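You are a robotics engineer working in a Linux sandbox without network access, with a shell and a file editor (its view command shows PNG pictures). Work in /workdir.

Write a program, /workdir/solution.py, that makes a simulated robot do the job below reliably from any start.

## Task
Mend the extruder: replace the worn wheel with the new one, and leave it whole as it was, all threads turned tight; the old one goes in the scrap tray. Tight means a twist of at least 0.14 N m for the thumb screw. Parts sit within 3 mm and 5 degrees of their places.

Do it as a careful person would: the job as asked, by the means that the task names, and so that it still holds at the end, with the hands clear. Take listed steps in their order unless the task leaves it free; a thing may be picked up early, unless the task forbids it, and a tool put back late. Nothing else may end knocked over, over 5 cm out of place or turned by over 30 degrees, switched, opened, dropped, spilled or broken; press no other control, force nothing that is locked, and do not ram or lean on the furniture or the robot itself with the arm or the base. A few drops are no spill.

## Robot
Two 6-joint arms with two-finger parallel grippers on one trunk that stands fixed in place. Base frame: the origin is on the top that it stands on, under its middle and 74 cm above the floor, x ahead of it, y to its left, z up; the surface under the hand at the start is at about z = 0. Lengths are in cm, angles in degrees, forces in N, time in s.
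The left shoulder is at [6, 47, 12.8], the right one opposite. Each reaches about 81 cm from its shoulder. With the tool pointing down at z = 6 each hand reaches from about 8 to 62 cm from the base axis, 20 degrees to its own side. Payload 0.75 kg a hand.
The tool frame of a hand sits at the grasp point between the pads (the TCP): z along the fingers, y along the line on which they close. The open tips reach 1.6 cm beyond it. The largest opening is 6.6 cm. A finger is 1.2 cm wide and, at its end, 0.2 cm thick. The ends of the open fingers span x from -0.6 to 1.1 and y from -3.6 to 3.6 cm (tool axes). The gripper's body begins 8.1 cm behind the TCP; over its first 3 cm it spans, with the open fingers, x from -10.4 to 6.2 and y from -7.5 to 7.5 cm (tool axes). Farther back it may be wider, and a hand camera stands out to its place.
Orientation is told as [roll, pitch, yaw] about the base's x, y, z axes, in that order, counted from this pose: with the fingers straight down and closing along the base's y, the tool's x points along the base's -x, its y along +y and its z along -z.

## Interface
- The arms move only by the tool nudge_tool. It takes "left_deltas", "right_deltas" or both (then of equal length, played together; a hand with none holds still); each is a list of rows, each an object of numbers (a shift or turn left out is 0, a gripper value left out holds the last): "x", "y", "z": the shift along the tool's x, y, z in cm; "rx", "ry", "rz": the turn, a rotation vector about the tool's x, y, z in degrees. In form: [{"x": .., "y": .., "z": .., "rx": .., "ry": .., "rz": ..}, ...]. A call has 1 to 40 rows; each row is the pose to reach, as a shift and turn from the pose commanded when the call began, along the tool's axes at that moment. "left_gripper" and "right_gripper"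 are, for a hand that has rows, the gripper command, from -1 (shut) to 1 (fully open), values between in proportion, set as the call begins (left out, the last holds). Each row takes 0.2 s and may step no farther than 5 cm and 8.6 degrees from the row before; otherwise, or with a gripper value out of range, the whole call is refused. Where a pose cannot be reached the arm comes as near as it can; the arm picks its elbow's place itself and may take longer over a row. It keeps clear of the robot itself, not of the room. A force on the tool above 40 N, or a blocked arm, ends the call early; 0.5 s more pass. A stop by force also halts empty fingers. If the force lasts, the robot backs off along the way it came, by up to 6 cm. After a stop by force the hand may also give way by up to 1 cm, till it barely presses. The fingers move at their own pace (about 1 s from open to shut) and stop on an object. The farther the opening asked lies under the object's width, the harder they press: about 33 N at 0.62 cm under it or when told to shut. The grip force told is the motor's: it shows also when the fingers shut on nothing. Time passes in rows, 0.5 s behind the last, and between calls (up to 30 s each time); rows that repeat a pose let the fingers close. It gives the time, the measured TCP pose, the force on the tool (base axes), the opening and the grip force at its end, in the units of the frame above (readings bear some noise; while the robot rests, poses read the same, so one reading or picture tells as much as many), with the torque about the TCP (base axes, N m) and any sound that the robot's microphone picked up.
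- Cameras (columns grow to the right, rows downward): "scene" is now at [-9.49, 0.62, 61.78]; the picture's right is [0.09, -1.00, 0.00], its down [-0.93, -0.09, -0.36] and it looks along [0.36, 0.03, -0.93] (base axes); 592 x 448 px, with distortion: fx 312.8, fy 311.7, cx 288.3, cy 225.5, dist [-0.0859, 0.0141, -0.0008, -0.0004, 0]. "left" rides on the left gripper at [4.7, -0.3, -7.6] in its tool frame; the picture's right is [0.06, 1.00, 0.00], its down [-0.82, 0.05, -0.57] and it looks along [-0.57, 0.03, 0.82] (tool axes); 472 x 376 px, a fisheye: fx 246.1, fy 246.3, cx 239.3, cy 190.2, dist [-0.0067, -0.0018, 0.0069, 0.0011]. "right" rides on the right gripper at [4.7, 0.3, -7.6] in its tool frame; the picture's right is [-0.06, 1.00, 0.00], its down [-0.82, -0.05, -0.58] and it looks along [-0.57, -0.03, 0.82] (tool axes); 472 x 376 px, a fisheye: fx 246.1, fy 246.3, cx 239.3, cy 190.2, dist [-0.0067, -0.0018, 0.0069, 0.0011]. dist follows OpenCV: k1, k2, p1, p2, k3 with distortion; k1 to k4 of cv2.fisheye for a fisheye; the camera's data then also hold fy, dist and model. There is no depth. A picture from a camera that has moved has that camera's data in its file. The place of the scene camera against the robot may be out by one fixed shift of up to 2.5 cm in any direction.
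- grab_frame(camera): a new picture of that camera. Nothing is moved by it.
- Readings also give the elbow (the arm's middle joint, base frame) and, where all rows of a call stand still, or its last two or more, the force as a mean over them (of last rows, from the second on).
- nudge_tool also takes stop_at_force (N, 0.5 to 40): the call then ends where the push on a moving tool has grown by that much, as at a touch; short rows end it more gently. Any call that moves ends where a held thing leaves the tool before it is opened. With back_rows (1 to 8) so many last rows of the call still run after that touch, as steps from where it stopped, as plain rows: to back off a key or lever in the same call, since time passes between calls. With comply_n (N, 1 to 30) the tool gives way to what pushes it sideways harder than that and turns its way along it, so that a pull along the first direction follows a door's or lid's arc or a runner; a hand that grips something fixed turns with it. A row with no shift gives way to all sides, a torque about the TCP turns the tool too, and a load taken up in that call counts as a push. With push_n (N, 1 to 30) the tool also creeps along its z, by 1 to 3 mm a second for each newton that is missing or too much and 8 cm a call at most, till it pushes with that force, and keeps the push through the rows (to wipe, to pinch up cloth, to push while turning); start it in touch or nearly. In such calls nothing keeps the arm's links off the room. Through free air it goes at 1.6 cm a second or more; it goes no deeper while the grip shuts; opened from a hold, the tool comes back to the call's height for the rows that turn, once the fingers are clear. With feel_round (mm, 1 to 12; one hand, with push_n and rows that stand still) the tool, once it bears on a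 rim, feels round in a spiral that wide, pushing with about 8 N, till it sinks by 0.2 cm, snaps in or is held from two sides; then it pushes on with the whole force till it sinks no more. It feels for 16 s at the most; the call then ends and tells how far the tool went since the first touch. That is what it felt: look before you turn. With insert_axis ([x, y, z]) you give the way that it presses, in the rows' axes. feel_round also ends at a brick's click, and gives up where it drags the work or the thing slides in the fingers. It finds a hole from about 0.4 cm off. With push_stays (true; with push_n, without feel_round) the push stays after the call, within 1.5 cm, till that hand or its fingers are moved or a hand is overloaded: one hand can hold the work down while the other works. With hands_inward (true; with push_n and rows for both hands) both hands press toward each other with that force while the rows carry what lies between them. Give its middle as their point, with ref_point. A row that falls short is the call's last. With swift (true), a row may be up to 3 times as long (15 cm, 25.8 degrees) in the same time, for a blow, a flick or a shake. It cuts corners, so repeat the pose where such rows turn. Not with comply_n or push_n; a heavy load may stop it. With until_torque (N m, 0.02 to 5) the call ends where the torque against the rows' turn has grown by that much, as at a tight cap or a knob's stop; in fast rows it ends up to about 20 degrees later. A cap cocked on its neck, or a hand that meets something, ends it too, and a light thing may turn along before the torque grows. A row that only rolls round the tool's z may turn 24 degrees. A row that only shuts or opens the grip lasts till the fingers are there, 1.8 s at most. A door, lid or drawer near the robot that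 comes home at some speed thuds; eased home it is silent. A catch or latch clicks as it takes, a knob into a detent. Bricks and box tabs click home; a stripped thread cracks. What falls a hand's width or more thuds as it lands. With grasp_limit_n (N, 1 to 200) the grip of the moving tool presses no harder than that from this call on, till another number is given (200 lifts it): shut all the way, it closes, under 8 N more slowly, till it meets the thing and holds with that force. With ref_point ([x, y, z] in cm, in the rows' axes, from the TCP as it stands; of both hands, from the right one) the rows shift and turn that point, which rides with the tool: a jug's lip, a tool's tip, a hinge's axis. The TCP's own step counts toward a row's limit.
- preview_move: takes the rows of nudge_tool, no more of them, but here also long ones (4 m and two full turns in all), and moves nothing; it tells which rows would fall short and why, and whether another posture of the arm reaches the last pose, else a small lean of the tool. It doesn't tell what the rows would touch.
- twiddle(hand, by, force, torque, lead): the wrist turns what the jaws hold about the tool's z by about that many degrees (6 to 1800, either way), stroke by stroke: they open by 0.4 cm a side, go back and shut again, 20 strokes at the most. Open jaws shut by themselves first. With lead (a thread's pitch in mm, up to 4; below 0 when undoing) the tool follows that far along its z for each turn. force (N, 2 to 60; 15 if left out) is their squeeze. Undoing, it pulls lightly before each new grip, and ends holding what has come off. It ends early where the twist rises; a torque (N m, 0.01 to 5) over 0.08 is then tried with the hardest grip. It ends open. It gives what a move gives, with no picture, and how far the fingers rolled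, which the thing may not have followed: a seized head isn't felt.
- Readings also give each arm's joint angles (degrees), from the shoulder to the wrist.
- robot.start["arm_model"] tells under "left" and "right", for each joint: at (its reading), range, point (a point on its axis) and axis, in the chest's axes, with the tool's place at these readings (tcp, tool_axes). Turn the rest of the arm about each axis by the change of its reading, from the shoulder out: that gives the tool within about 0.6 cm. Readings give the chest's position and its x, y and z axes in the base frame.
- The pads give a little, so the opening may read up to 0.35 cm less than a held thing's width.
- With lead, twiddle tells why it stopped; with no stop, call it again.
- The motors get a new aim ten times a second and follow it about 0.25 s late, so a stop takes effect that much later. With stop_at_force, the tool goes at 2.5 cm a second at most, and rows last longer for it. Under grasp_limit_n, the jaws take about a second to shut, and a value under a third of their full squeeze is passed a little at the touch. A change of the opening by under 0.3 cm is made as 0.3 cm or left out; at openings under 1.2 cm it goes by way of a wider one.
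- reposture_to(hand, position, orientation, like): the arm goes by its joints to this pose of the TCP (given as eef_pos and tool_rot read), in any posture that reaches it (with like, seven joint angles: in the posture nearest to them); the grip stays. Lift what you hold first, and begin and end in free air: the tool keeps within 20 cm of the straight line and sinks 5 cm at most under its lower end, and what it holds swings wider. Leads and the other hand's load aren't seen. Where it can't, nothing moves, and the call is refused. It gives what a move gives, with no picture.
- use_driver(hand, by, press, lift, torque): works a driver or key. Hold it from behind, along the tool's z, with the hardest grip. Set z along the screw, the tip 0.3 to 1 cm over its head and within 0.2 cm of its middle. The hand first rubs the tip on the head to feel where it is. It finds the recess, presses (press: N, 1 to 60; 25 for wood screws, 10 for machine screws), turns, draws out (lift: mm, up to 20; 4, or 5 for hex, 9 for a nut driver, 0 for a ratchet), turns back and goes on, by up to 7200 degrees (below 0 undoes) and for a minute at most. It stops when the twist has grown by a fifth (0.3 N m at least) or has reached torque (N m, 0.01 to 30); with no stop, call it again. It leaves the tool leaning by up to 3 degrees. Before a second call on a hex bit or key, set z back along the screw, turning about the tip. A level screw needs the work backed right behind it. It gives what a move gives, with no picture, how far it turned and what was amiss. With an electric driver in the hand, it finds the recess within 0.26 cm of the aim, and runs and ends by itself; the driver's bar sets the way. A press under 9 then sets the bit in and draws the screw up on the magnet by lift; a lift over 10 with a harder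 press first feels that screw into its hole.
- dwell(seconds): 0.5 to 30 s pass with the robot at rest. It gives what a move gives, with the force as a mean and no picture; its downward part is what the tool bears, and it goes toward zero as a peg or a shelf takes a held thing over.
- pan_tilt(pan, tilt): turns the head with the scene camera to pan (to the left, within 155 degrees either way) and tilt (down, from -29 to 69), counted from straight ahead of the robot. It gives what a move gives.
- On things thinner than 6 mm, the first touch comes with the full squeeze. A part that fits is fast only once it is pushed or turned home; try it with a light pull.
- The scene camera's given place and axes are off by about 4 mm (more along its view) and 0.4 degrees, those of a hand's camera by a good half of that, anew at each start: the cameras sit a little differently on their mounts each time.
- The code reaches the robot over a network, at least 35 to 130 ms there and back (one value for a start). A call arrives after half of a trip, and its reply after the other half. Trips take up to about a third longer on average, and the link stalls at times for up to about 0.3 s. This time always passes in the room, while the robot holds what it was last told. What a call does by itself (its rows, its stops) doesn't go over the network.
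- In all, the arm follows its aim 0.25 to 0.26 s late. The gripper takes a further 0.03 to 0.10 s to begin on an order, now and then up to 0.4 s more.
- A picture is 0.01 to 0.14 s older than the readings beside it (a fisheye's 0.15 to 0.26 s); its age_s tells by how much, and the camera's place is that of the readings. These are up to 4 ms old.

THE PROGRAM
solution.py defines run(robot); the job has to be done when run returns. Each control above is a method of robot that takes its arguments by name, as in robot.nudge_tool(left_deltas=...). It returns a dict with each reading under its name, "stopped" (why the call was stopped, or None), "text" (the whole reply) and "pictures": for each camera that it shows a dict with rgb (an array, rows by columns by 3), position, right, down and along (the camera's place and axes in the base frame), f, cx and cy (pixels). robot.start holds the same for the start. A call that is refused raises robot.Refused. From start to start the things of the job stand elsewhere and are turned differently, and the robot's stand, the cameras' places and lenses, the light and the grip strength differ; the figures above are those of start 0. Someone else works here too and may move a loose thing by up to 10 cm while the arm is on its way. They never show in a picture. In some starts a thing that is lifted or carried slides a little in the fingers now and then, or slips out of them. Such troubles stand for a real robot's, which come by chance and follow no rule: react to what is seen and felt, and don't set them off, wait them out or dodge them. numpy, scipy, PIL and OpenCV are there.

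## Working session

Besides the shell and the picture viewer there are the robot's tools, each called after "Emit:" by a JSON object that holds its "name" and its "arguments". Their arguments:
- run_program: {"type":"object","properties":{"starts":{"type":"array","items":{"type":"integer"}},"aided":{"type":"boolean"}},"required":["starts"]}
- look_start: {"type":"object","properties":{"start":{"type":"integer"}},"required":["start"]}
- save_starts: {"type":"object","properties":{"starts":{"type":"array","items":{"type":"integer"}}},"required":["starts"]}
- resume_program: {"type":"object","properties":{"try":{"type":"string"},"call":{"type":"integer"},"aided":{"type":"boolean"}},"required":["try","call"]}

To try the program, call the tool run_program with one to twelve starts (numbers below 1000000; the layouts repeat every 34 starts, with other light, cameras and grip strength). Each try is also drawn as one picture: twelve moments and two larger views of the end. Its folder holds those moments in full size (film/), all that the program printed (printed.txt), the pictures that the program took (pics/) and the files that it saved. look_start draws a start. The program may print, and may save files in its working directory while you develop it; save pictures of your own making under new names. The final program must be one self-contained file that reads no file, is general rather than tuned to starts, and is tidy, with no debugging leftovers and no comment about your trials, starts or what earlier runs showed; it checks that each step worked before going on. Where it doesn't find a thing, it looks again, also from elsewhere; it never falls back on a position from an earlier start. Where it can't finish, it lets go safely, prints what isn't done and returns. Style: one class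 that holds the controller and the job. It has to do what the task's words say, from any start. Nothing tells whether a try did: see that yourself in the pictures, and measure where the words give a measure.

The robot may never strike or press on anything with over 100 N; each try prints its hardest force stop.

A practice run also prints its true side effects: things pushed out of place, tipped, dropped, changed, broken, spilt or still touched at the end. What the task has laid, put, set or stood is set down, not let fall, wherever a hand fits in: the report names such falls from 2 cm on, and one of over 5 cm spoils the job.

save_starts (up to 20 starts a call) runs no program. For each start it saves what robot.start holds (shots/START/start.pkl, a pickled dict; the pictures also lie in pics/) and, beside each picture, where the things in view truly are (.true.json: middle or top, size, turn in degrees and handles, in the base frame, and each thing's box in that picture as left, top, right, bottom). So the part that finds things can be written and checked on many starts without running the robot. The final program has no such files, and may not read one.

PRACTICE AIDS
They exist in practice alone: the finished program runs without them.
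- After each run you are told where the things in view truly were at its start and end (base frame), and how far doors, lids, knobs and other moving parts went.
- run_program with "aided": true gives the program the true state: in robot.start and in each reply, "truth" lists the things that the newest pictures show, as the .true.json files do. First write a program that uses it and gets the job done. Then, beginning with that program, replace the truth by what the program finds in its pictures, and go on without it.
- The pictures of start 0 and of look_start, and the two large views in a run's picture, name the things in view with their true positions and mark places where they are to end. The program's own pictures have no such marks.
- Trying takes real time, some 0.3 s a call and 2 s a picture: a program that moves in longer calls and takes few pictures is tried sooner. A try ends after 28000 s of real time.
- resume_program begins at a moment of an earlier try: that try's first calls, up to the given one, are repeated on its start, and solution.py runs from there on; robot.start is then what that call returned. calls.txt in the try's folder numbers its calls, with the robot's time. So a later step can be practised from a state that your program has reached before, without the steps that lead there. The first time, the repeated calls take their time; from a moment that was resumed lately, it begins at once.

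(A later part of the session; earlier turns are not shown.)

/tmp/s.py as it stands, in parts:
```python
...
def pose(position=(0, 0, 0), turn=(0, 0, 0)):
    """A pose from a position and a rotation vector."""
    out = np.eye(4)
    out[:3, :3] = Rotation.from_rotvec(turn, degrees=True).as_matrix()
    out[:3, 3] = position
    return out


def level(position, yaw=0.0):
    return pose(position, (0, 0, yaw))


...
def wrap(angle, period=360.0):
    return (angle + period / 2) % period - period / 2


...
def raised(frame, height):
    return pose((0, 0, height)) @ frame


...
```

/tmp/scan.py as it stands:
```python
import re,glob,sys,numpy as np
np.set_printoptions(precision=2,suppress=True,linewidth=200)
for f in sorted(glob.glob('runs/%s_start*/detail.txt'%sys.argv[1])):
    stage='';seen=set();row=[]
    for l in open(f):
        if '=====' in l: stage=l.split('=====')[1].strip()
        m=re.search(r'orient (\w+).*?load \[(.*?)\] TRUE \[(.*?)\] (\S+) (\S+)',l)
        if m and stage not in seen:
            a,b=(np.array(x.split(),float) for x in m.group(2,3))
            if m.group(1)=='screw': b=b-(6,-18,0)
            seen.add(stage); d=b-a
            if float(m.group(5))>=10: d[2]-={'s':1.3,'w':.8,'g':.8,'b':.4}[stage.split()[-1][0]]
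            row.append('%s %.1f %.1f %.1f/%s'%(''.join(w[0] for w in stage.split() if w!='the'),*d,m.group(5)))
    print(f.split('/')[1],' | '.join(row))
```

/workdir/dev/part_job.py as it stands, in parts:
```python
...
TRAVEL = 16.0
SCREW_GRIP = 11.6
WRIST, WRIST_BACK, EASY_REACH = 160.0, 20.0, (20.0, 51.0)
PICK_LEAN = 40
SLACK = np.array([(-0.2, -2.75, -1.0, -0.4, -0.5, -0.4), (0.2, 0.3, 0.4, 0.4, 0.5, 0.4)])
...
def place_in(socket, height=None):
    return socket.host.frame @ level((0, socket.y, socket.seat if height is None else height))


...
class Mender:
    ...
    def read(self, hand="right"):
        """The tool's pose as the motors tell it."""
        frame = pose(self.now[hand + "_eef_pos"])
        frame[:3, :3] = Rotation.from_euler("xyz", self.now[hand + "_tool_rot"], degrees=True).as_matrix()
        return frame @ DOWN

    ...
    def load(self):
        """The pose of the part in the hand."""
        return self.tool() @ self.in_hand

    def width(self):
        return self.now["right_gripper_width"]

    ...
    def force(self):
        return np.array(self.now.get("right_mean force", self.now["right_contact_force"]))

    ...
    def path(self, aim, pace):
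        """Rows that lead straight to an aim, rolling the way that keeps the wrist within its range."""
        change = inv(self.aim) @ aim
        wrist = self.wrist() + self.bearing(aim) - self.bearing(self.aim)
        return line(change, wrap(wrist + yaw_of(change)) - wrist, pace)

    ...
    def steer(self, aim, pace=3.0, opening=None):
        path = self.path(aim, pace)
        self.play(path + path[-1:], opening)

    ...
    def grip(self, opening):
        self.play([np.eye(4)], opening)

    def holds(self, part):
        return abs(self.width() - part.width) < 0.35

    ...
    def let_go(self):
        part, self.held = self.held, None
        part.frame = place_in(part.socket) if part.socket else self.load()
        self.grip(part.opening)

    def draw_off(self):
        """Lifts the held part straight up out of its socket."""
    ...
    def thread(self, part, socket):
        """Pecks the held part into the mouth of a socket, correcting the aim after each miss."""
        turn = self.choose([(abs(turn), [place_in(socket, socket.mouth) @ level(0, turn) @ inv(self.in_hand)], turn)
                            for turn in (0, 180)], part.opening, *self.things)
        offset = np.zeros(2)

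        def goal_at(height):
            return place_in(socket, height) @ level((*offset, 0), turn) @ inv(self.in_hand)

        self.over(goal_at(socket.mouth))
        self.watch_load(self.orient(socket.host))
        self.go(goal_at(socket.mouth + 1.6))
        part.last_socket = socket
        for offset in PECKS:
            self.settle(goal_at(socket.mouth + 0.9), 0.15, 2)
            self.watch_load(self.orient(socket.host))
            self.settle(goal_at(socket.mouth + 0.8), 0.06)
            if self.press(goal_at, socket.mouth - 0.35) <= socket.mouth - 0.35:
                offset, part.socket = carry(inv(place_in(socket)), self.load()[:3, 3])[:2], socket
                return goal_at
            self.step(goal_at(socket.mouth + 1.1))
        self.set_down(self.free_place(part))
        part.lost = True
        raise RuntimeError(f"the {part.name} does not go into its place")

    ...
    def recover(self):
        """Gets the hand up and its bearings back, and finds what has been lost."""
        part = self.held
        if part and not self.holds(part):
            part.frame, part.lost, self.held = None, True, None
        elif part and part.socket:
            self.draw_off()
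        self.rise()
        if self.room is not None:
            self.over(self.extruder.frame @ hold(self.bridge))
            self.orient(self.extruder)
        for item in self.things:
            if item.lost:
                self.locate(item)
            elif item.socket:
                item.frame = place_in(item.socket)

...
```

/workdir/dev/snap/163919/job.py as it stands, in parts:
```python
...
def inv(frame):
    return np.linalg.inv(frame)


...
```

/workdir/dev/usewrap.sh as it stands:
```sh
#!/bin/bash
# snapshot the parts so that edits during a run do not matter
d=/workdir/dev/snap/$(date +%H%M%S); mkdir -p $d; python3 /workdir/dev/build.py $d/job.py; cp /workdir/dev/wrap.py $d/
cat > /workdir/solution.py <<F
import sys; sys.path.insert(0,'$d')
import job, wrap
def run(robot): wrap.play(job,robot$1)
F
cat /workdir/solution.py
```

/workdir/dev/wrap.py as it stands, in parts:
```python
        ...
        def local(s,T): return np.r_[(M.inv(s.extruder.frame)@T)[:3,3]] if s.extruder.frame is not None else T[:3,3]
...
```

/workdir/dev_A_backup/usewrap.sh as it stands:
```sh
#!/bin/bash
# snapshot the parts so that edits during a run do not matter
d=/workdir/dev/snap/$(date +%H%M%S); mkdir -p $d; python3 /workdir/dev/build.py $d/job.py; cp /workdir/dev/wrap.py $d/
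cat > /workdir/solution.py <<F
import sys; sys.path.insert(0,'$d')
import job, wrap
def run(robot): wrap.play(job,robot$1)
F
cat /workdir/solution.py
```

Emit:
{"name": "run_program", "arguments": {"starts": [6,9,26,27,33,31], "aided": true}}

```text
start 6: the program ran to its end; ended at 910 s after 732 calls; force stops 0; side effects: none; picture: runs/036_start6/film.png
truly, at the start (base frame, cm): new wheel middle [20.8, -8.6, 0.8], turned -151.0 degrees; reduction gear middle [12.0, -6.0, 7.8], turned -90.0 degrees; extruder bridge middle [12.0, -6.0, 9.1], turned -90.0 degrees; thumb screw middle [12.0, -1.4, 9.6], turned -90.0 degrees; thumb screw middle [12.0, -10.6, 9.6], turned -90.0 degrees; scrap top [12.0, 14.0, 0.4], turned -90.0 degrees; leaflet middle [42.1, -32.0, 13.3], turned 90.0 degrees; leaflet middle [35.8, 25.7, 13.3], turned -98.0 degrees; screw block middle [18.0, -24.0, 0.9], turned -90.0 degrees; scrap tray middle [12.0, 14.0, 1.3], turned -90.0 degrees; belt pulley middle [60.0, 9.0, 0.8], turned 90.0 degrees
truly, at the end (base frame, cm): new wheel middle [12.0, -6.0, 6.2], turned -91.0 degrees; reduction gear middle [12.0, -6.0, 7.8], turned -91.0 degrees; extruder bridge middle [12.0, -6.0, 9.1], turned -90.0 degrees; thumb screw middle [12.0, -1.4, 9.6], turned 1.0 degrees; thumb screw middle [12.0, -10.6, 9.6], turned -4.0 degrees; worn wheel middle [11.7, 12.6, 1.2], turned -90.0 degrees; scrap top [12.0, 14.0, 0.4], turned -90.0 degrees; leaflet middle [42.1, -32.0, 13.3], turned 90.0 degrees; screw block middle [17.8, -23.6, 0.9], turned -91.0 degrees; leaflet middle [35.8, 25.7, 13.3], turned -98.0 degrees
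The extruder is mended.

start 9: the program ran to its end; ended at 819 s after 728 calls; force stops 1, the hardest at 40 N; side effects: none; picture: runs/036_start9/film.png
truly, at the start (base frame, cm): new wheel middle [-0.2, -11.3, 0.8], turned -153.0 degrees; reduction gear middle [12.0, -6.0, 7.8], turned -90.0 degrees; extruder bridge middle [12.0, -6.0, 9.1], turned -90.0 degrees; thumb screw middle [12.0, -1.4, 9.6], turned -90.0 degrees; thumb screw middle [12.0, -10.6, 9.6], turned -90.0 degrees; scrap top [12.0, 14.0, 0.4], turned -90.0 degrees; leaflet middle [42.1, -32.0, 13.3], turned 90.0 degrees; screw block middle [18.0, -24.0, 0.9], turned -90.0 degrees; leaflet middle [31.7, 24.0, 13.3], turned -88.0 degrees; thumb nut middle [64.0, -29.5, 0.7], turned 90.0 degrees; thumb nut middle [64.0, -34.5, 0.7], turned 90.0 degrees
truly, at the end (base frame, cm): reduction gear middle [12.0, -6.0, 7.8], turned -102.0 degrees; extruder bridge middle [12.0, -6.0, 9.1], turned -89.0 degrees; thumb screw middle [12.0, -1.4, 9.6], turned 1.0 degrees; thumb screw middle [12.0, -10.6, 9.6], turned -19.0 degrees; worn wheel middle [11.9, 14.9, 1.2], turned -91.0 degrees; scrap top [11.9, 14.0, 0.4], turned -90.0 degrees; leaflet middle [31.7, 24.0, 13.3], turned -88.0 degrees; leaflet middle [42.1, -32.0, 13.3], turned 90.0 degrees; screw block middle [17.8, -24.0, 0.9], turned -90.0 degrees
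take off the bridge: stopped in row 1 (right hand): the force on the tool passed its limit at 40 N (the readings are from after the stop); the commanded pose is now the measured one
The extruder is mended.

start 26: the program ran to its end; ended at 860 s after 757 calls; force stops 0; side effects: none; picture: runs/036_start26/film.png
truly, at the start (base frame, cm): new wheel middle [24.3, 0.2, 0.8], turned 161.0 degrees; reduction gear middle [12.0, -6.0, 7.8], turned -90.0 degrees; extruder bridge middle [12.0, -6.0, 9.1], turned -90.0 degrees; thumb screw middle [12.0, -1.4, 9.6], turned -90.0 degrees; thumb screw middle [12.0, -10.6, 9.6], turned -90.0 degrees; scrap top [12.0, 14.0, 0.4], turned -90.0 degrees; leaflet middle [42.1, -32.0, 13.3], turned 90.0 degrees; leaflet middle [36.7, 26.3, 13.3], turned -83.0 degrees; screw block middle [18.0, -24.0, 0.9], turned -90.0 degrees; scrap tray middle [12.0, 14.0, 1.3], turned -90.0 degrees; thumb nut middle [64.0, -29.5, 0.7], turned 90.0 degrees; thick ball bearing middle [66.5, -18.5, 0.4], turned 90.0 degrees
truly, at the end (base frame, cm): new wheel middle [12.0, -6.0, 6.2], turned 162.0 degrees; reduction gear middle [12.0, -6.0, 7.8], turned -89.0 degrees; extruder bridge middle [12.0, -6.0, 9.1], turned -90.0 degrees; thumb screw middle [12.0, -1.4, 9.6], turned -9.0 degrees; thumb screw middle [12.0, -10.6, 9.6], turned -6.0 degrees; worn wheel middle [11.9, 12.9, 1.2], turned -90.0 degrees; scrap top [11.9, 14.1, 0.4], turned -90.0 degrees; leaflet middle [42.1, -32.0, 13.3], turned 90.0 degrees; screw block middle [18.5, -24.1, 0.9], turned -92.0 degrees; leaflet middle [36.7, 26.3, 13.3], turned -83.0 degrees
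fit the gear: the gear does not go down to its seat
The extruder is mended.

start 27: the program ran to its end; ended at 842 s after 740 calls; force stops 0; side effects: none; picture: runs/036_start27/film.png
truly, at the start (base frame, cm): new wheel middle [8.1, 5.2, 0.8], turned -44.0 degrees; reduction gear middle [12.0, -6.0, 7.8], turned -90.0 degrees; extruder bridge middle [12.0, -6.0, 9.1], turned -90.0 degrees; thumb screw middle [12.0, -1.4, 9.6], turned -90.0 degrees; thumb screw middle [12.0, -10.6, 9.6], turned -90.0 degrees; scrap top [12.0, 14.0, 0.4], turned -90.0 degrees; leaflet middle [38.6, 25.0, 13.3], turned -99.0 degrees; leaflet middle [42.1, -32.0, 13.3], turned 90.0 degrees; screw block middle [18.0, -24.0, 0.9], turned -90.0 degrees; scrap tray middle [12.0, 14.0, 1.3], turned -90.0 degrees
truly, at the end (base frame, cm): reduction gear middle [12.0, -6.0, 7.8], turned -91.0 degrees; extruder bridge middle [12.0, -6.0, 9.1], turned -91.0 degrees; thumb screw middle [12.0, -1.4, 9.6], turned -22.0 degrees; thumb screw middle [12.0, -10.6, 9.6], turned -6.0 degrees; worn wheel middle [12.1, 12.1, 1.2], turned -90.0 degrees; scrap top [12.2, 13.6, 0.4], turned -90.0 degrees; leaflet middle [42.1, -32.0, 13.3], turned 90.0 degrees; screw block middle [18.7, -23.6, 0.9], turned -90.0 degrees; leaflet middle [38.6, 25.0, 13.3], turned -99.0 degrees
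The extruder is mended.

start 33: the program ran to its end; ended at 832 s after 735 calls; force stops 0; side effects: none; picture: runs/036_start33/film.png
truly, at the start (base frame, cm): new wheel middle [2.6, -13.5, 0.8], turned -96.0 degrees; reduction gear middle [12.0, -6.0, 7.8], turned -90.0 degrees; extruder bridge middle [12.0, -6.0, 9.1], turned -90.0 degrees; thumb screw middle [12.0, -1.4, 9.6], turned -90.0 degrees; thumb screw middle [12.0, -10.6, 9.6], turned -90.0 degrees; scrap top [12.0, 14.0, 0.4], turned -90.0 degrees; leaflet middle [42.1, -32.0, 13.3], turned 90.0 degrees; screw block middle [18.0, -24.0, 0.9], turned -90.0 degrees; leaflet middle [28.6, 11.7, 13.3], turned -91.0 degrees; thumb nut middle [64.0, -34.5, 0.7], turned 90.0 degrees; thumb nut middle [64.0, -29.5, 0.7], turned 90.0 degrees
truly, at the end (base frame, cm): reduction gear middle [12.0, -6.0, 7.8], turned -103.0 degrees; extruder bridge middle [12.0, -6.0, 9.1], turned -90.0 degrees; thumb screw middle [12.0, -1.4, 9.6], turned -6.0 degrees; thumb screw middle [12.0, -10.6, 9.6], turned -23.0 degrees; worn wheel middle [12.5, 12.1, 1.2], turned -135.0 degrees; scrap top [12.0, 13.8, 0.4], turned -90.0 degrees; leaflet middle [42.1, -32.0, 13.3], turned 90.0 degrees; screw block middle [18.2, -23.7, 0.9], turned -90.0 degrees; leaflet middle [28.6, 11.7, 13.3], turned -91.0 degrees
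The extruder is mended.

start 31: the program ran to its end; ended at 790 s after 662 calls; force stops 0; side effects: none; picture: runs/036_start31/film.png
truly, at the start (base frame, cm): new wheel middle [-0.6, -29.0, 0.8], turned 11.0 degrees; reduction gear middle [12.0, -6.0, 7.8], turned -90.0 degrees; extruder bridge middle [12.0, -6.0, 9.1], turned -90.0 degrees; thumb screw middle [12.0, -1.4, 9.6], turned -90.0 degrees; thumb screw middle [12.0, -10.6, 9.6], turned -90.0 degrees; scrap top [15.6, 7.7, 0.4], turned -107.0 degrees; leaflet middle [42.1, -32.0, 13.3], turned 90.0 degrees; leaflet middle [34.7, 22.6, 13.3], turned -91.0 degrees; screw block middle [18.0, -24.0, 0.9], turned -90.0 degrees
truly, at the end (base frame, cm): reduction gear middle [12.0, -6.0, 7.8], turned -89.0 degrees; extruder bridge middle [12.0, -6.0, 9.1], turned -90.0 degrees; thumb screw middle [12.0, -1.4, 9.6], turned -6.0 degrees; thumb screw middle [12.0, -10.6, 9.6], turned -32.0 degrees; worn wheel middle [15.6, 8.0, 1.2], turned -91.0 degrees; scrap top [15.6, 7.8, 0.4], turned -107.0 degrees; leaflet middle [42.1, -32.0, 13.3], turned 90.0 degrees; screw block middle [18.2, -24.2, 0.9], turned -89.0 degrees; leaflet middle [34.7, 22.6, 13.3], turned -91.0 degrees
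The extruder is mended.
```

```bash
cd /workdir && awk '/===== take off the bridge/,/===== take off the gear/' runs/036_start9/detail.txt | cut -c1-200 | head -70
```

```text
 183   262 ===== take off the bridge
 186   266 orient extruder [-0.1   0.59 16.17] err [ 0.78  0.34 -0.11 -3.56  0.5  -1.11] fit 0.95 206
 188   268 orient extruder [-0.07  0.32 13.28] err [ 0.88  0.28 -0.06 -3.47  0.26 -1.  ] fit 0.97 177
 191   271 close bridge 2.27 33.5 moved [-0.01  0.03 -0.04] F [0.36 0.31 6.24]
 192   272   step [-0.02 -0.02  9.34] miss [0.01 0.02 0.16] F [ 0.5  0.4 -2.9]
 193   273   step [ 0.01  0.15 10.29] miss [-0.01 -0.15 -0.15] F [ 0.6 -0.6 -3.2]
 194   273 choose [  3.99 -21.69   1.71] yaw 90 axis [-0.  0. -1.] cost 8.9 crowd 0.0 strain 0.0 1040 options 0.0 s
 199   281   step [ -8.09 -15.87   1.16] miss [-0.02  0.05  0.07] F [-0.7 -1.   1.8]
 200   282   step [ -8.05 -15.76   0.86] miss [-0.06 -0.06  0.  ] F [-0.9 -0.7  2. ]
 201   283   step [ -8.   -15.69   0.59] miss [-0.1  -0.1  -0.04] F [0.  0.9 0.9]
 202   284   step [ -8.16 -15.88   0.28] miss [0.05 0.07 0.01] F [-0.5  0.   1.7]
 203   285   step [ -8.14 -15.83   0.01] miss [ 0.03  0.01 -0.03] F [ 0.7 -1.3  4.5]
 204   286   step [ -8.17 -15.7   -0.03] miss [ 0.06 -0.11 -0.26] F [ 0.2 -4.7 22.7]
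 204   286 press -> -0.03 floor -1.30
 205   286 TEXT ['stopped in row 1 (right hand): the force on the tool passed its limit at 40 N (the readings are from after the stop); the commanded pose is now the measured one']
 205   286 TROUBLE stopped in row 1 (right hand): the force on the tool passed its limit at 40 N (the readings are from after the stop); the commanded pose is now the measured one
 208   290 orient extruder [ 0.03 -0.09 16.46] err [ 0.92  0.33 -0.09 -3.49  0.4  -0.94] fit 0.99 256
 208   290 ===== take off the gear
```

```bash
cd /workdir && awk '/===== fit the gear/,/===== fit the bridge/' runs/036_start26/detail.txt | cut -c1-190 | head -110
```

```text
 333   421 ===== fit the gear
 334   421 choose [  2.  -15.7   2.4] yaw 90 axis [ 0.  0. -1.] cost 0.0 crowd 0.0 strain 0.0 120 options 0.0 s
 337   425 sight gear 0.97 [ -9.4  -10.54   0.  ] TRUE [ -9.5 -10.3   0. ] -91.0 0
 339   427 refine gear [ -9.35 -10.56  -0.  ] 0.0 0.53 48 in hand [0.54 0.01 7.74] was [0.53 0.05 7.74] TRUE [ -9.5 -10.3   0. ] -91.0 0
 342   429 refine gear [ -9.34 -10.6    0.  ] -0.0 0.39 34 in hand [ 0.47 -0.05  4.67] was [ 0.43 -0.04  4.67] TRUE [ -9.5 -10.3   0. ] -91.0 0
 344   431   step [ -9.36 -10.16   3.59] miss [ 0.02 -0.14 -0.02] F [ 1.5 -3.5  0.3]
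 345   432   step [-9.43 -9.96  3.57] miss [ 0.09 -0.34 -0.27] F [-0.6  0.2  2.6]
 346   433   step [ -9.34 -10.27   3.28] miss [ 0.01 -0.03 -0.02] F [-0.9  0.3  0.9]
 347   434   step [ -9.37 -10.38   2.9 ] miss [0.03 0.08 0.08] F [-0.8  1.5  2.6]
 348   435   step [ -9.32 -10.31   2.57] miss [-0.02  0.01  0.03] F [-0.5  0.1  2.1]
 349   436   step [ -9.3  -10.36   2.41] miss [-0.04  0.06 -0.14] F [ 0.1 -1.6  8.7]
 350   437   step [ -9.41 -10.17   2.38] miss [ 0.07 -0.14 -0.28] F [-0.4 -3.5 21.4]
 350   437 press -> -0.02 floor -3.30
 352   438 refine gear [ -9.36 -10.49   0.21] -0.0 0.29 21 in hand [0.41 0.06 2.31] was [0.52 0.04 2.31] TRUE [ -9.6 -10.1   0. ] -91.0 0
 358   444 refine gear [ -9.39 -10.37   0.21] -0.0 0.25 18 in hand [0.33 0.04 2.48] was [0.45 0.01 2.48] TRUE [ -9.6 -10.1   0. ] -91.0 0
 359   445 close gear 1.67 33.3 moved [-0.   -0.01  0.01] F [ 0.45 -4.24  0.2 ]
 360   445 refine gear [ -9.35 -10.4    0.21] -0.0 0.33 21 in hand [ 0.34 -0.    2.49] was [0.31 0.03 2.49] TRUE [ -9.5 -10.    0. ] -91.0 0
 361   445 choose [11.26 -5.17 11.69] yaw 89 axis [-0.  0. -1.] cost 0.0 crowd 0.0 strain 0.0 2 options 0.0 s
 364   449 orient extruder [-0.17  0.34 16.39] err [ 0.87 -0.06 -0.07  1.18 -0.74 -0.94] fit 0.95 188 load [-0.17  0.03 13.89] TRUE [-0.2  0.2 13.7] -97.0 1
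 364   449 refine gear [-0.17  0.04 13.72] 0.3 0.51 33 in hand [ 0.34 -0.01  2.66] was [ 0.34 -0.    2.49] TRUE [-0.2  0.2 13.7] -97.0 1
 364   449 refine gear [-0.17 -0.   13.89] 0.3 0.44 28 in hand [ 0.38 -0.    2.5 ] was [ 0.34 -0.    2.49] TRUE [-0.2  0.2 13.7] -97.0 1
 367   451 orient extruder [-0.02  0.48 12.68] err [ 0.92  0.27 -0.58  1.11 -0.37 -0.88] fit 0.97 209 load [-0.02  0.11 10.18] TRUE [0.  0.2 9.9] -97.0 0
 367   451 refine gear [-0.02  0.11 10.08] 0.0 0.48 31 in hand [ 0.38 -0.    2.6 ] was [ 0.38 -0.    2.5 ] TRUE [0.  0.2 9.9] -97.0 0
 367   451 refine gear [-0.02  0.14 10.18] 0.0 0.50 32 in hand [0.35 0.   2.5 ] was [ 0.38 -0.    2.5 ] TRUE [0.  0.2 9.9] -97.0 0
 373   458   step [-0.09 -0.06  9.98] miss [ 0.09  0.06 -0.12] F [-0.9  0.4  1.6]
 374   459   step [0.03 0.02 9.66] miss [-0.03 -0.03  0.02] F [-0.8  1.   2.3]
 375   460   step [0.05 0.07 9.46] miss [-0.05 -0.08 -0.1 ] F [0.1 0.2 9.6]
 376   460   step [0.06 0.2  9.41] miss [-0.06 -0.18 -0.25] F [ 0.8  2.2 15.5]
 376   460 press -> 9.41 floor 8.85
 378   462 orient extruder [ 0.02  0.25 12.5 ] err [ 0.94  0.15 -0.33  1.07 -0.57 -0.91] fit 0.96 207 load [ 0.02 -0.1  10.  ] TRUE [0.  0.  9.8] -98.0 5
 378   462 refine gear [ 0.03 -0.1   9.89] 0.2 0.51 33 in hand [ 0.35 -0.02  2.61] was [0.35 0.   2.5 ] TRUE [0.  0.  9.8] -98.0 5
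 378   462 refine gear [ 0.02 -0.15 10.  ] 0.2 0.58 38 in hand [ 0.4 -0.   2.5] was [0.35 0.   2.5 ] TRUE [0.  0.  9.8] -98.0 5
 381   465   step [0.01 0.09 9.91] miss [-0.01 -0.09 -0.11] F [0.3 1.3 1.9]
 382   466   step [-0.01  0.    9.6 ] miss [ 0.02 -0.01  0.01] F [-0.1  0.4  1.2]
 383   467   step [-0.01  0.    9.28] miss [ 0.02 -0.01  0.02] F [-0.3  1.2  2.7]
 384   468   step [-0.   -0.05  9.07] miss [ 0.    0.04 -0.09] F [-1.  -0.5  2.3]
 385   469   step [-0.01 -0.08  8.71] miss [0.01 0.08 0.06] F [-0.6 -2.9  3.5]
 385   469 press -> 8.71 floor 8.85
 386   470   step [-0.01 -0.11  8.45] miss [-0.01  0.04 -0.04] F [ 0.2 -1.8  2. ]
 387   471   step [-0.01 -0.09  8.34] miss [-0.01  0.01 -0.19] F [ 0.1 -4.5  6.5]
 388   472   step [-0.01 -0.13  8.18] miss [-0.01  0.05 -0.14] F [-0.4 -7.   9.2]
 389   473   step [-0.   -0.15  7.96] miss [-0.    0.07 -0.08] F [-1.7 -7.8 12.1]
 389   473 press -> 7.96 floor 7.30
 391   475   step [-0.01 -0.16  7.89] miss [ 0.01  0.08 -0.26] F [ -0.9 -10.6  14. ]
 391   475 press -> 7.89 floor 7.30
 393   477   step [ 0.   -0.16  7.82] miss [-0.01  0.08 -0.29] F [ -1.7 -12.   16.8]
 393   477 press -> 7.81 floor 7.30
 395   479   step [-0.01 -0.11  7.77] miss [ 0.01  0.04 -0.28] F [ -1.3 -14.5  21.8]
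 395   479 press -> 7.78 floor 7.30
 397   481   step [-0.02 -0.05  7.66] miss [ 0.02 -0.01 -0.28] F [ -1.6 -12.6  23.5]
 397   481 press -> 7.67 floor 7.30
 399   482   step [-0.04 -0.02  7.64] miss [ 0.03 -0.04 -0.3 ] F [ -1.5 -13.   24.2]
 399   482 press -> 7.65 floor 7.30
 401   484   step [-0.05  0.01  7.6 ] miss [ 0.05 -0.07 -0.28] F [ -3.9 -14.2  26.6]
 401   484 press -> 7.61 floor 7.30
 403   486   step [-0.07  0.06  7.55] miss [ 0.06 -0.11 -0.29] F [ -4.2 -13.1  29.6]
 403   486 press -> 7.56 floor 7.30
 405   488   step [-0.07  0.06  7.53] miss [ 0.06 -0.12 -0.29] F [ -4.7 -16.3  32.2]
 405   488 press -> 7.54 floor 6.70
 405   488 TROUBLE the gear does not go down to its seat
 406   490   step [-0.07  0.05  7.58] miss [ 0.06 -0.06  0.76] F [ -3.7 -10.9   3.2]
 407   491   step [-0.04  0.05  7.93] miss [ 0.04 -0.07  0.45] F [-2.3 -1.1 -4.8]
 408   492   step [-0.03  0.02  8.95] miss [ 0.03 -0.01 -0.22] F [-2.4 -1.8 -4. ]
 409   493   step [ 0.21  0.22 10.17] miss [-0.2  -0.19 -0.42] F [-0.2 -1.  -2.7]
 414   497 orient extruder [-0.06  0.25 15.5 ] err [ 0.89  0.07 -0.29  1.19 -0.65 -0.97] fit 0.94 186 load [-0.06 -0.17 13.01] TRUE [-0.1 -0.2 13. ] -114.0 3
 415   497 choose [11.13 -5.14 11.7 ] yaw 109 axis [-0.  0. -1.] cost 0.0 crowd 0.0 strain 0.0 2 options 0.0 s
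 419   501 orient extruder [-0.1   0.2  15.44] err [ 0.87  0.24 -0.49  1.25 -0.45 -1.07] fit 0.99 220 load [ 0.02 -0.21 12.95] TRUE [ 0.1 -0.3 13. ] -95.0 3
 419   501 refine gear [ 0.09 -0.22 12.63] -0.1 0.37 24 in hand [ 0.42 -0.06  2.82] was [ 0.4 -0.   2.5] TRUE [ 0.1 -0.3 13. ] -95.0 3
 419   501 refine gear [ 0.07 -0.36 12.94] -0.1 0.39 25 in hand [0.55 0.   2.5 ] was [ 0.4 -0.   2.5] TRUE [ 0.1 -0.3 13. ] -95.0 3
 422   503 orient extruder [-0.22  0.52 12.85] err [ 0.82  0.21 -0.47  1.28 -0.51 -1.05] fit 0.95 192 load [-0.03  0.02 10.34] TRUE [ 0.   0.1 10.4] -95.0 4
 422   503 refine gear [-0.    0.02 10.26] 0.1 0.48 31 in hand [ 0.56 -0.02  2.59] was [0.55 0.   2.5 ] TRUE [ 0.   0.1 10.4] -95.0 4
 422   503 refine gear [-0.01  0.   10.34] 0.1 0.45 29 in hand [ 0.58 -0.02  2.5 ] was [0.55 0.   2.5 ] TRUE [ 0.   0.1 10.4] -95.0 4
 425   506   step [-0.   -0.02  9.79] miss [ 0.    0.03 -0.16] F [1.5 5.4 0.6]
 426   507   step [0.04 0.02 9.64] miss [-0.04 -0.   -0.15] F [-0.1 -0.8  0.8]
 427   508   step [0.06 0.   9.3 ] miss [-0.06 -0.    0.04] F [ 0.5 -1.8  1.2]
 428   509   step [0.03 0.05 9.16] miss [-0.03 -0.04 -0.16] F [ 0.8 -0.8 11.9]
 428   509 press -> 9.16 floor 8.85
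 430   510 orient extruder [-0.2   0.51 12.69] err [ 0.78  0.13 -0.32  1.37 -0.62 -1.29] fit 0.90 185 load [ 0.01 -0.02 10.19] TRUE [ 0.   0.1 10.3] -95.0 3
 430   510 refine gear [ 0.   -0.02 10.17] 0.1 0.47 30 in hand [ 0.58 -0.01  2.52] was [ 0.58 -0.02  2.5 ] TRUE [ 0.   0.1 10.3] -95.0 3
 430   510 refine gear [ 0.01 -0.03 10.19] 0.1 0.45 29 in hand [ 0.58 -0.01  2.5 ] was [ 0.58 -0.02  2.5 ] TRUE [ 0.   0.1 10.3] -95.0 3
 434   515   step [ 0.1  -0.04  9.72] miss [-0.1   0.04 -0.05] F [-0.2  1.3  2.6]
 435   516   step [0.09 0.02 9.17] miss [-0.1  -0.02  0.25] F [0.4 1.1 2.2]
 436   516   step [0.08 0.06 9.14] miss [-0.08 -0.06 -0.27] F [ 1.6 -0.5 14.7]
 436   516 press -> 9.14 floor 8.85
 439   519 orient extruder [-0.35  0.51 12.72] err [ 0.86  0.14 -0.35  1.23 -0.58 -1.2 ] fit 0.93 191 load [-0.14 -0.02 10.21] TRUE [-0.2  0.1 10.3] -95.0 4
 439   519 refine gear [-0.14 -0.02 10.17] 0.2 0.43 28 in hand [ 0.58 -0.01  2.54] was [ 0.58 -0.01  2.5 ] TRUE [-0.2  0.1 10.3] -95.0 4
 439   519 refine gear [-0.14 -0.02 10.21] 0.2 0.41 26 in hand [ 0.58 -0.01  2.51] was [ 0.58 -0.01  2.5 ] TRUE [-0.2  0.1 10.3] -95.0 4
 442   522   step [ 0.03 -0.11  9.64] miss [-0.02  0.01  0.02] F [-0.2  0.4  1.9]
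 443   523   step [ 0.03 -0.11  9.22] miss [-0.03 -0.01  0.12] F [ 0.  -0.8  0.9]
 444   524   step [ 0.03 -0.13  8.86] miss [-0.02  0.01  0.06] F [-0.2  1.3  1.6]
 445   525   step [ 0.06 -0.11  8.38] miss [-0.06 -0.01  0.18] F [0.  1.7 2.5]
 445   525 press -> 8.38 floor 8.85
 446   526   step [ 0.01 -0.1   8.06] miss [ 0.03 -0.01  0.02] F [0.7 0.  2.5]
 447   527   step [ 0.03 -0.1   7.75] miss [ 0.03 -0.    0.  ] F [0.5 1.6 4. ]
 448   528   step [ 0.02 -0.06  7.63] miss [ 0.04 -0.04 -0.18] F [-0.8 -0.8  5.2]
 449   529   step [ 0.02 -0.06  7.59] miss [ 0.04 -0.04 -0.26] F [-1.3 -3.3 16.1]
 449   529 press -> 7.60 floor 7.30
 451   531   step [ 0.02 -0.06  7.59] miss [ 0.04 -0.04 -0.31] F [-2.1 -5.7 20.3]
 451   531 press -> 7.60 floor 7.30
 452   532 press -> 6.94 floor 7.30
 453   533   step [ 0.02 -0.03  6.95] miss [ 0.05 -0.04 -0.32] F [-1.1  5.2  4. ]
 454   534   step [ 0.01 -0.02  6.96] miss [ 0.05 -0.05 -0.31] F [-3.1 -3.2  1.9]
 455   535   step [ 0.02 -0.03  6.95] miss [ 0.04 -0.06 -0.29] F [-2.5 -3.9  4.5]
 455   535 press -> 6.96 floor 6.70
 456   536 let go gear [-0.  0.  7.]
 456   536 ===== fit the bridge
```

```bash
cd /workdir && cat > /tmp/stats.py <<'E'
import re,glob,sys,pickle,numpy as np
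for f in sorted(glob.glob('runs/%s_start*/detail.txt'%sys.argv[1])):
    L=pickle.load(open(f.replace('detail.txt','log.pkl'),'rb'))
    F=np.array([np.linalg.norm(l['out'].get('right_contact_force',[0,0,0])) for l in L])
    lines=open(f).read().split('\n')
    marks=[(int(l.split()[0]),l.split('=====')[1].strip(),i) for i,l in enumerate(lines) if '=====' in l]+[(len(L),'',len(lines))]
    row=[]
    for (a,n,i),(b,_,j) in zip(marks,marks[1:]):
        seg=lines[i:j]
        pecks=0
        for l in seg:
            m=re.search(r'press -> (\S+) floor (8.85|9.15|1.45)',l)
            if m and float(m.group(1))>float(m.group(2))+1e-3: pecks+=1
        tr=sum('TROUBLE' in l for l in seg)
        if b>a and not n.startswith(('find','look','take the hand')): row.append('%s %d%s%s'%(''.join(w[0] for w in n.split() if w!='the'),F[a:b].max(),'p'*pecks,'!'*tr))
    nips=[l.split('nip ')[1].split()[0] for l in lines if ' nip ' in l]
    print(f.split('/')[1],' | '.join(row),nips)
E
python3 /tmp/stats.py 036; python3 /tmp/scan.py 036 | cut -c1-330
```

```text
036_start26 tors 19pp | tols 15 | tob 16 | tog 10 | pwwit 8 | fnw 15 | fg 36ppp! | fb 18 | frs 13 | fls 13p | trs 11 | tls 9 ['0.30', '0.31']
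036_start27 tors 16 | tols 20 | tob 17 | tog 16 | pwwit 7 | fnw 17 | fg 17 | fb 22p | frs 17p | fls 16 | trs 7 | tls 13 ['0.32', '0.31']
036_start31 tors 23 | tols 19 | tob 15 | tog 18 | pwwit 8 | fnw 19 | fg 16 | fb 15 | frs 17 | fls 13 | trs 9 | tls 17 ['0.33', '0.04', '0.28']
036_start33 tors 14 | tols 15 | tob 11 | tog 25 | pwwit 9 | fnw 15p | fg 20 | fb 22 | frs 18 | fls 17pp | trs 14 | tls 13 ['0.29', '0.31']
036_start6 tors 14p | tols 21 | tob 15 | tog 15 | pwwit 7 | fnw 22 | fg 14pp | fb 19p | frs 16 | fls 16 | trs 11 | tls 15 ['0.29', '0.04', '0.29']
036_start9 tors 22 | tols 24 | tob 23! | tog 13 | pwwit 10 | fnw 18p | fg 29p | fb 27 | frs 15 | fls 15 | trs 11 | tls 12 ['0.27', '0.30']
036_start26 tors -0.0 0.2 0.3/1 | tols 0.0 -0.8 0.3/1 | fnw -0.0 0.1 -0.3/1 | fg -0.0 0.2 -0.2/1 | fb -0.1 0.0 -0.3/1 | frs 0.1 0.1 -0.0/2 | fls -0.1 0.5 -0.0/1
036_start27 tors 0.0 0.1 0.2/0 | tols 0.2 -0.2 0.3/1 | fnw 0.0 0.2 0.0/1 | fg -0.1 0.2 -0.2/2 | fb 0.0 -0.1 0.1/0 | frs -0.1 -0.1 -0.0/2 | fls 0.0 0.4 -0.1/3
036_start31 tors 0.0 0.1 0.1/1 | tols 0.4 -0.6 0.1/1 | fnw 0.0 0.1 -0.1/2 | fg -0.0 -0.0 -0.1/2 | fb -0.0 -0.0 -0.0/0 | frs -0.1 0.0 -0.1/2 | fls -0.1 0.1 -0.1/2
036_start33 tors -0.1 -0.1 0.1/1 | tols -0.1 -0.6 0.2/2 | fnw -0.0 0.0 -0.1/1 | fg 0.1 0.1 -0.1/1 | fb 0.1 0.1 0.0/1 | frs -0.1 0.2 -0.2/1 | fls -0.1 0.5 0.0/1
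036_start6 tors -0.0 0.1 0.1/0 | tols -0.1 -0.3 0.2/1 | fnw -0.1 -0.0 0.0/0 | fg -0.1 -0.0 -0.1/2 | fb 0.0 -0.1 0.0/1 | frs -0.0 0.0 -0.0/1 | fls 0.1 0.1 0.0/1
036_start9 tors -0.1 -0.1 0.1/0 | tols 0.1 -0.7 0.3/1 | fnw 0.0 0.0 -0.0/1 | fg 0.0 0.0 -0.1/0 | fb 0.1 -0.1 -0.0/0 | frs -0.0 0.0 0.0/2 | fls -0.1 0.1 -0.2/2
```

```bash
cd /workdir && grep -l -i -E "left the fingers|left the tool|slipped|held thing" runs/*/printed.txt runs/*/detail.txt 2>/dev/null | head -20; grep -h -i -E "left the fingers|leaves the|slipped|held thing" runs/*/detail.txt 2>/dev/null | cut -c1-260 | head -20
```

```text
runs/027_start3/printed.txt
runs/028_start6/printed.txt
runs/029_start27/printed.txt
```

```bash
cd /workdir && for r in 027_start3 028_start6 029_start27; do echo == $r; cut -c1-220 runs/$r/printed.txt | grep -n -i -B2 -A6 -E "left the fingers|left the tool|slipped|held thing" | head -24; done; ls runs/029_start27
```

```text
== 027_start3
31- 104   194   step [0.02 0.02 9.97] miss [-0.03 -0.02  0.03] F [ 0.   0.4 -4.4]
32- 105   194 choose [  1.99 -15.75   1.62] yaw 90 axis [ 0. -0. -1.] cost 7.0 clear 2.2
33: 107   198 TEXT ['heard: thud', 'stopped in row 6 (right hand): the held thing left the tool; the commanded pose is now the measured one']
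34:take off the bridge: stopped in row 6 (right hand): the held thing left the tool; the commanded pose is now the measured one
35- 107   198 ===== take off the gear
36- 109   200 orient [-0.13  0.34 15.62] err [-0.2   0.12 -0.46  2.33  0.57  0.25] fit 0.98 257
37- 111   201 orient [-0.1   0.43 12.81] err [-0.17  0.22 -0.61  2.29  0.67  0.27] fit 0.99 236
38- 114   205 close gear 1.68 33.1 moved [-0.01  0.01 -0.03] F [-0.42  0.33  5.97]
39- 115   206   step [0.   0.02 7.89] miss [-0.   -0.02 -0.09] F [-1.3 -0.5 -2.3]
40- 116   208   step [-0.01  0.03  8.69] miss [ 0.01 -0.03  0.01] F [-0.6 -0.8 -3.7]
== 028_start6
46- 141   245   step [-0.01  0.04 10.14] miss [ 0.01 -0.02 -0.05] F [-0.6 -0.3 -1.9]
47- 142   245 choose [ 22.01 -13.58   2.47] yaw 90 axis [ 0.    0.01 -1.  ] cost 11.0 clear 1.8
48: 146   252 TEXT ['stopped in row 3 (right hand): the held thing left the tool; the commanded pose is now the measured one']
49:take off the gear: stopped in row 3 (right hand): the held thing left the tool; the commanded pose is now the measured one
50- 147   254 ===== put the worn wheel in the tray
51- 149   256 orient [-0.06 -0.29 15.6 ] err [ 1.87 -0.07 -0.13 -0.86  1.   -1.63] fit 0.99 246
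52- 151   257 orient [ 0.02  0.65 13.02] err [ 1.9  -0.02 -0.19 -0.95  1.03 -1.61] fit 0.99 219
53- 155   262 close worn wheel 1.34 33.0 moved [ 0.04 -0.02  0.04] F [ 0.57  4.78 -0.06]
54- 156   264   step [0.01 0.04 6.19] miss [-0.01 -0.05  0.01] F [-0.2 -0.6 -3.7]
55- 157   265   step [0.03 0.05 6.95] miss [-0.03 -0.05  0.04] F [-0.4 -2.8 -3.4]
== 029_start27
1:take off the bridge: stopped in row 2 (right hand): the held thing left the tool; the commanded pose is now the measured one
2-fit the gear: the gear is not where it was
3-fit the gear: the gear does not go onto the shaft
4:fit the gear: stopped in row 2 (right hand): the held thing left the tool; the commanded pose is now the measured one
5-fit the gear: the gear is not to be seen
6-Not done: fit the gear, fit the bridge, tighten the first screw, tighten the second screw
calls.txt
film
film.png
pics
printed.txt
solution.py
```

```bash
cd /workdir && python3 - <<'E'
p='dev/part_job.py'; t=open(p).read()
def rep(a,b):
    global t
    assert t.count(a)==1,(t.count(a),a)
    t=t.replace(a,b)
rep('''        part, self.held = self.held, None
        part.frame = place_in(part.socket) if part.socket else self.load()
        self.grip(part.opening)
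''','''        """Opens the hand, easing its push on the part as it does."""
        part, self.held = self.held, None
        part.frame = place_in(part.socket) if part.socket else self.load()
        self.steer(raised(self.aim, np.clip(self.force()[2] / 100, 0, 0.3)), opening=part.opening)
''')
rep('''        def goal_at(height):
            return place_in(socket, height) @ level((*offset, 0), turn) @ inv(self.in_hand)
''','''        def goal_at(height):
            give = GIVE * self.force() * (1, 1, 0) * (part.socket is socket)
            return pose(give) @ place_in(socket, height) @ level((*offset, 0), turn) @ inv(self.in_hand)
''')
rep('''        """Pecks the held part into the mouth of a socket, correcting the aim after each miss."""
''','''        """Pecks the held part into a socket's mouth. Gives the way down, which yields to a push from the side."""
''')
rep("SCREW_GRIP = 11.6\n","SCREW_GRIP = 11.6\nGIVE = 0.015\n")
rep('''        if part and not self.holds(part):
            part.frame, part.lost, self.held = None, True, None
        elif part and part.socket:
            self.draw_off()
''','''        if part and not self.holds(part):
            part.frame, part.lost, self.held = None, True, None
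        if not self.held:
            self.grip(self.width() + 0.8)
        elif part.socket:
            self.draw_off()
''')
open(p,'w').write(t)

p='dev/wrap.py'; t=open(p).read()
t+='''
def drops(plans):
    """plans: list of lists of (stage, nth long move, fraction); each try claims one"""
    import os
    def extra(M,Dev):
        os.makedirs('/tmp/claims',exist_ok=True)
        for k in range(1000):
            try: os.close(os.open('/tmp/claims/%d'%k,os.O_CREAT|os.O_EXCL)); break
            except FileExistsError: pass
        plan=list(plans[k%len(plans)]); print('PLAN',plan)
        class Drop(Dev):
            def play(s,path,opening=None):
                if s.held and s.held.socket is None and np.linalg.norm(path[-1][:2,3])>5:
                    for e in plan:
                        if e[0] in s.stage:
                            plan.remove(e); n=max(1,int(round(len(path)*e[1])))
                            super().play(path[:n]); part,s.held=s.held,None
                            s.p('DROP',part.name,s.local(s.load()))
                            super().play([np.eye(4)],part.width+0.8); super().play([np.eye(4)]*2,0); s.held=part
                            raise RuntimeError('injected slip')
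                return super().play(path,opening)
        return Drop
    return extra
'''
open(p,'w').write(t)
E
rm -rf /tmp/claims; dev/usewrap.sh ",extra=wrap.drops([[('out the right',.6)],[('off the bridge',.7)],[('off the gear',.7)],[('worn',.5)],[('new wheel',.2)],[('fit the gear',.2)],[('fit the bridge',.2)],[('fit the left',.3)]])"
```

```text
import sys; sys.path.insert(0,'/workdir/dev/snap/171242')
import job, wrap
def run(robot): wrap.play(job,robot,extra=wrap.drops([[('out the right',.6)],[('off the bridge',.7)],[('off the gear',.7)],[('worn',.5)],[('new wheel',.2)],[('fit the gear',.2)],[('fit the bridge',.2)],[('fit the left',.3)]]))
```

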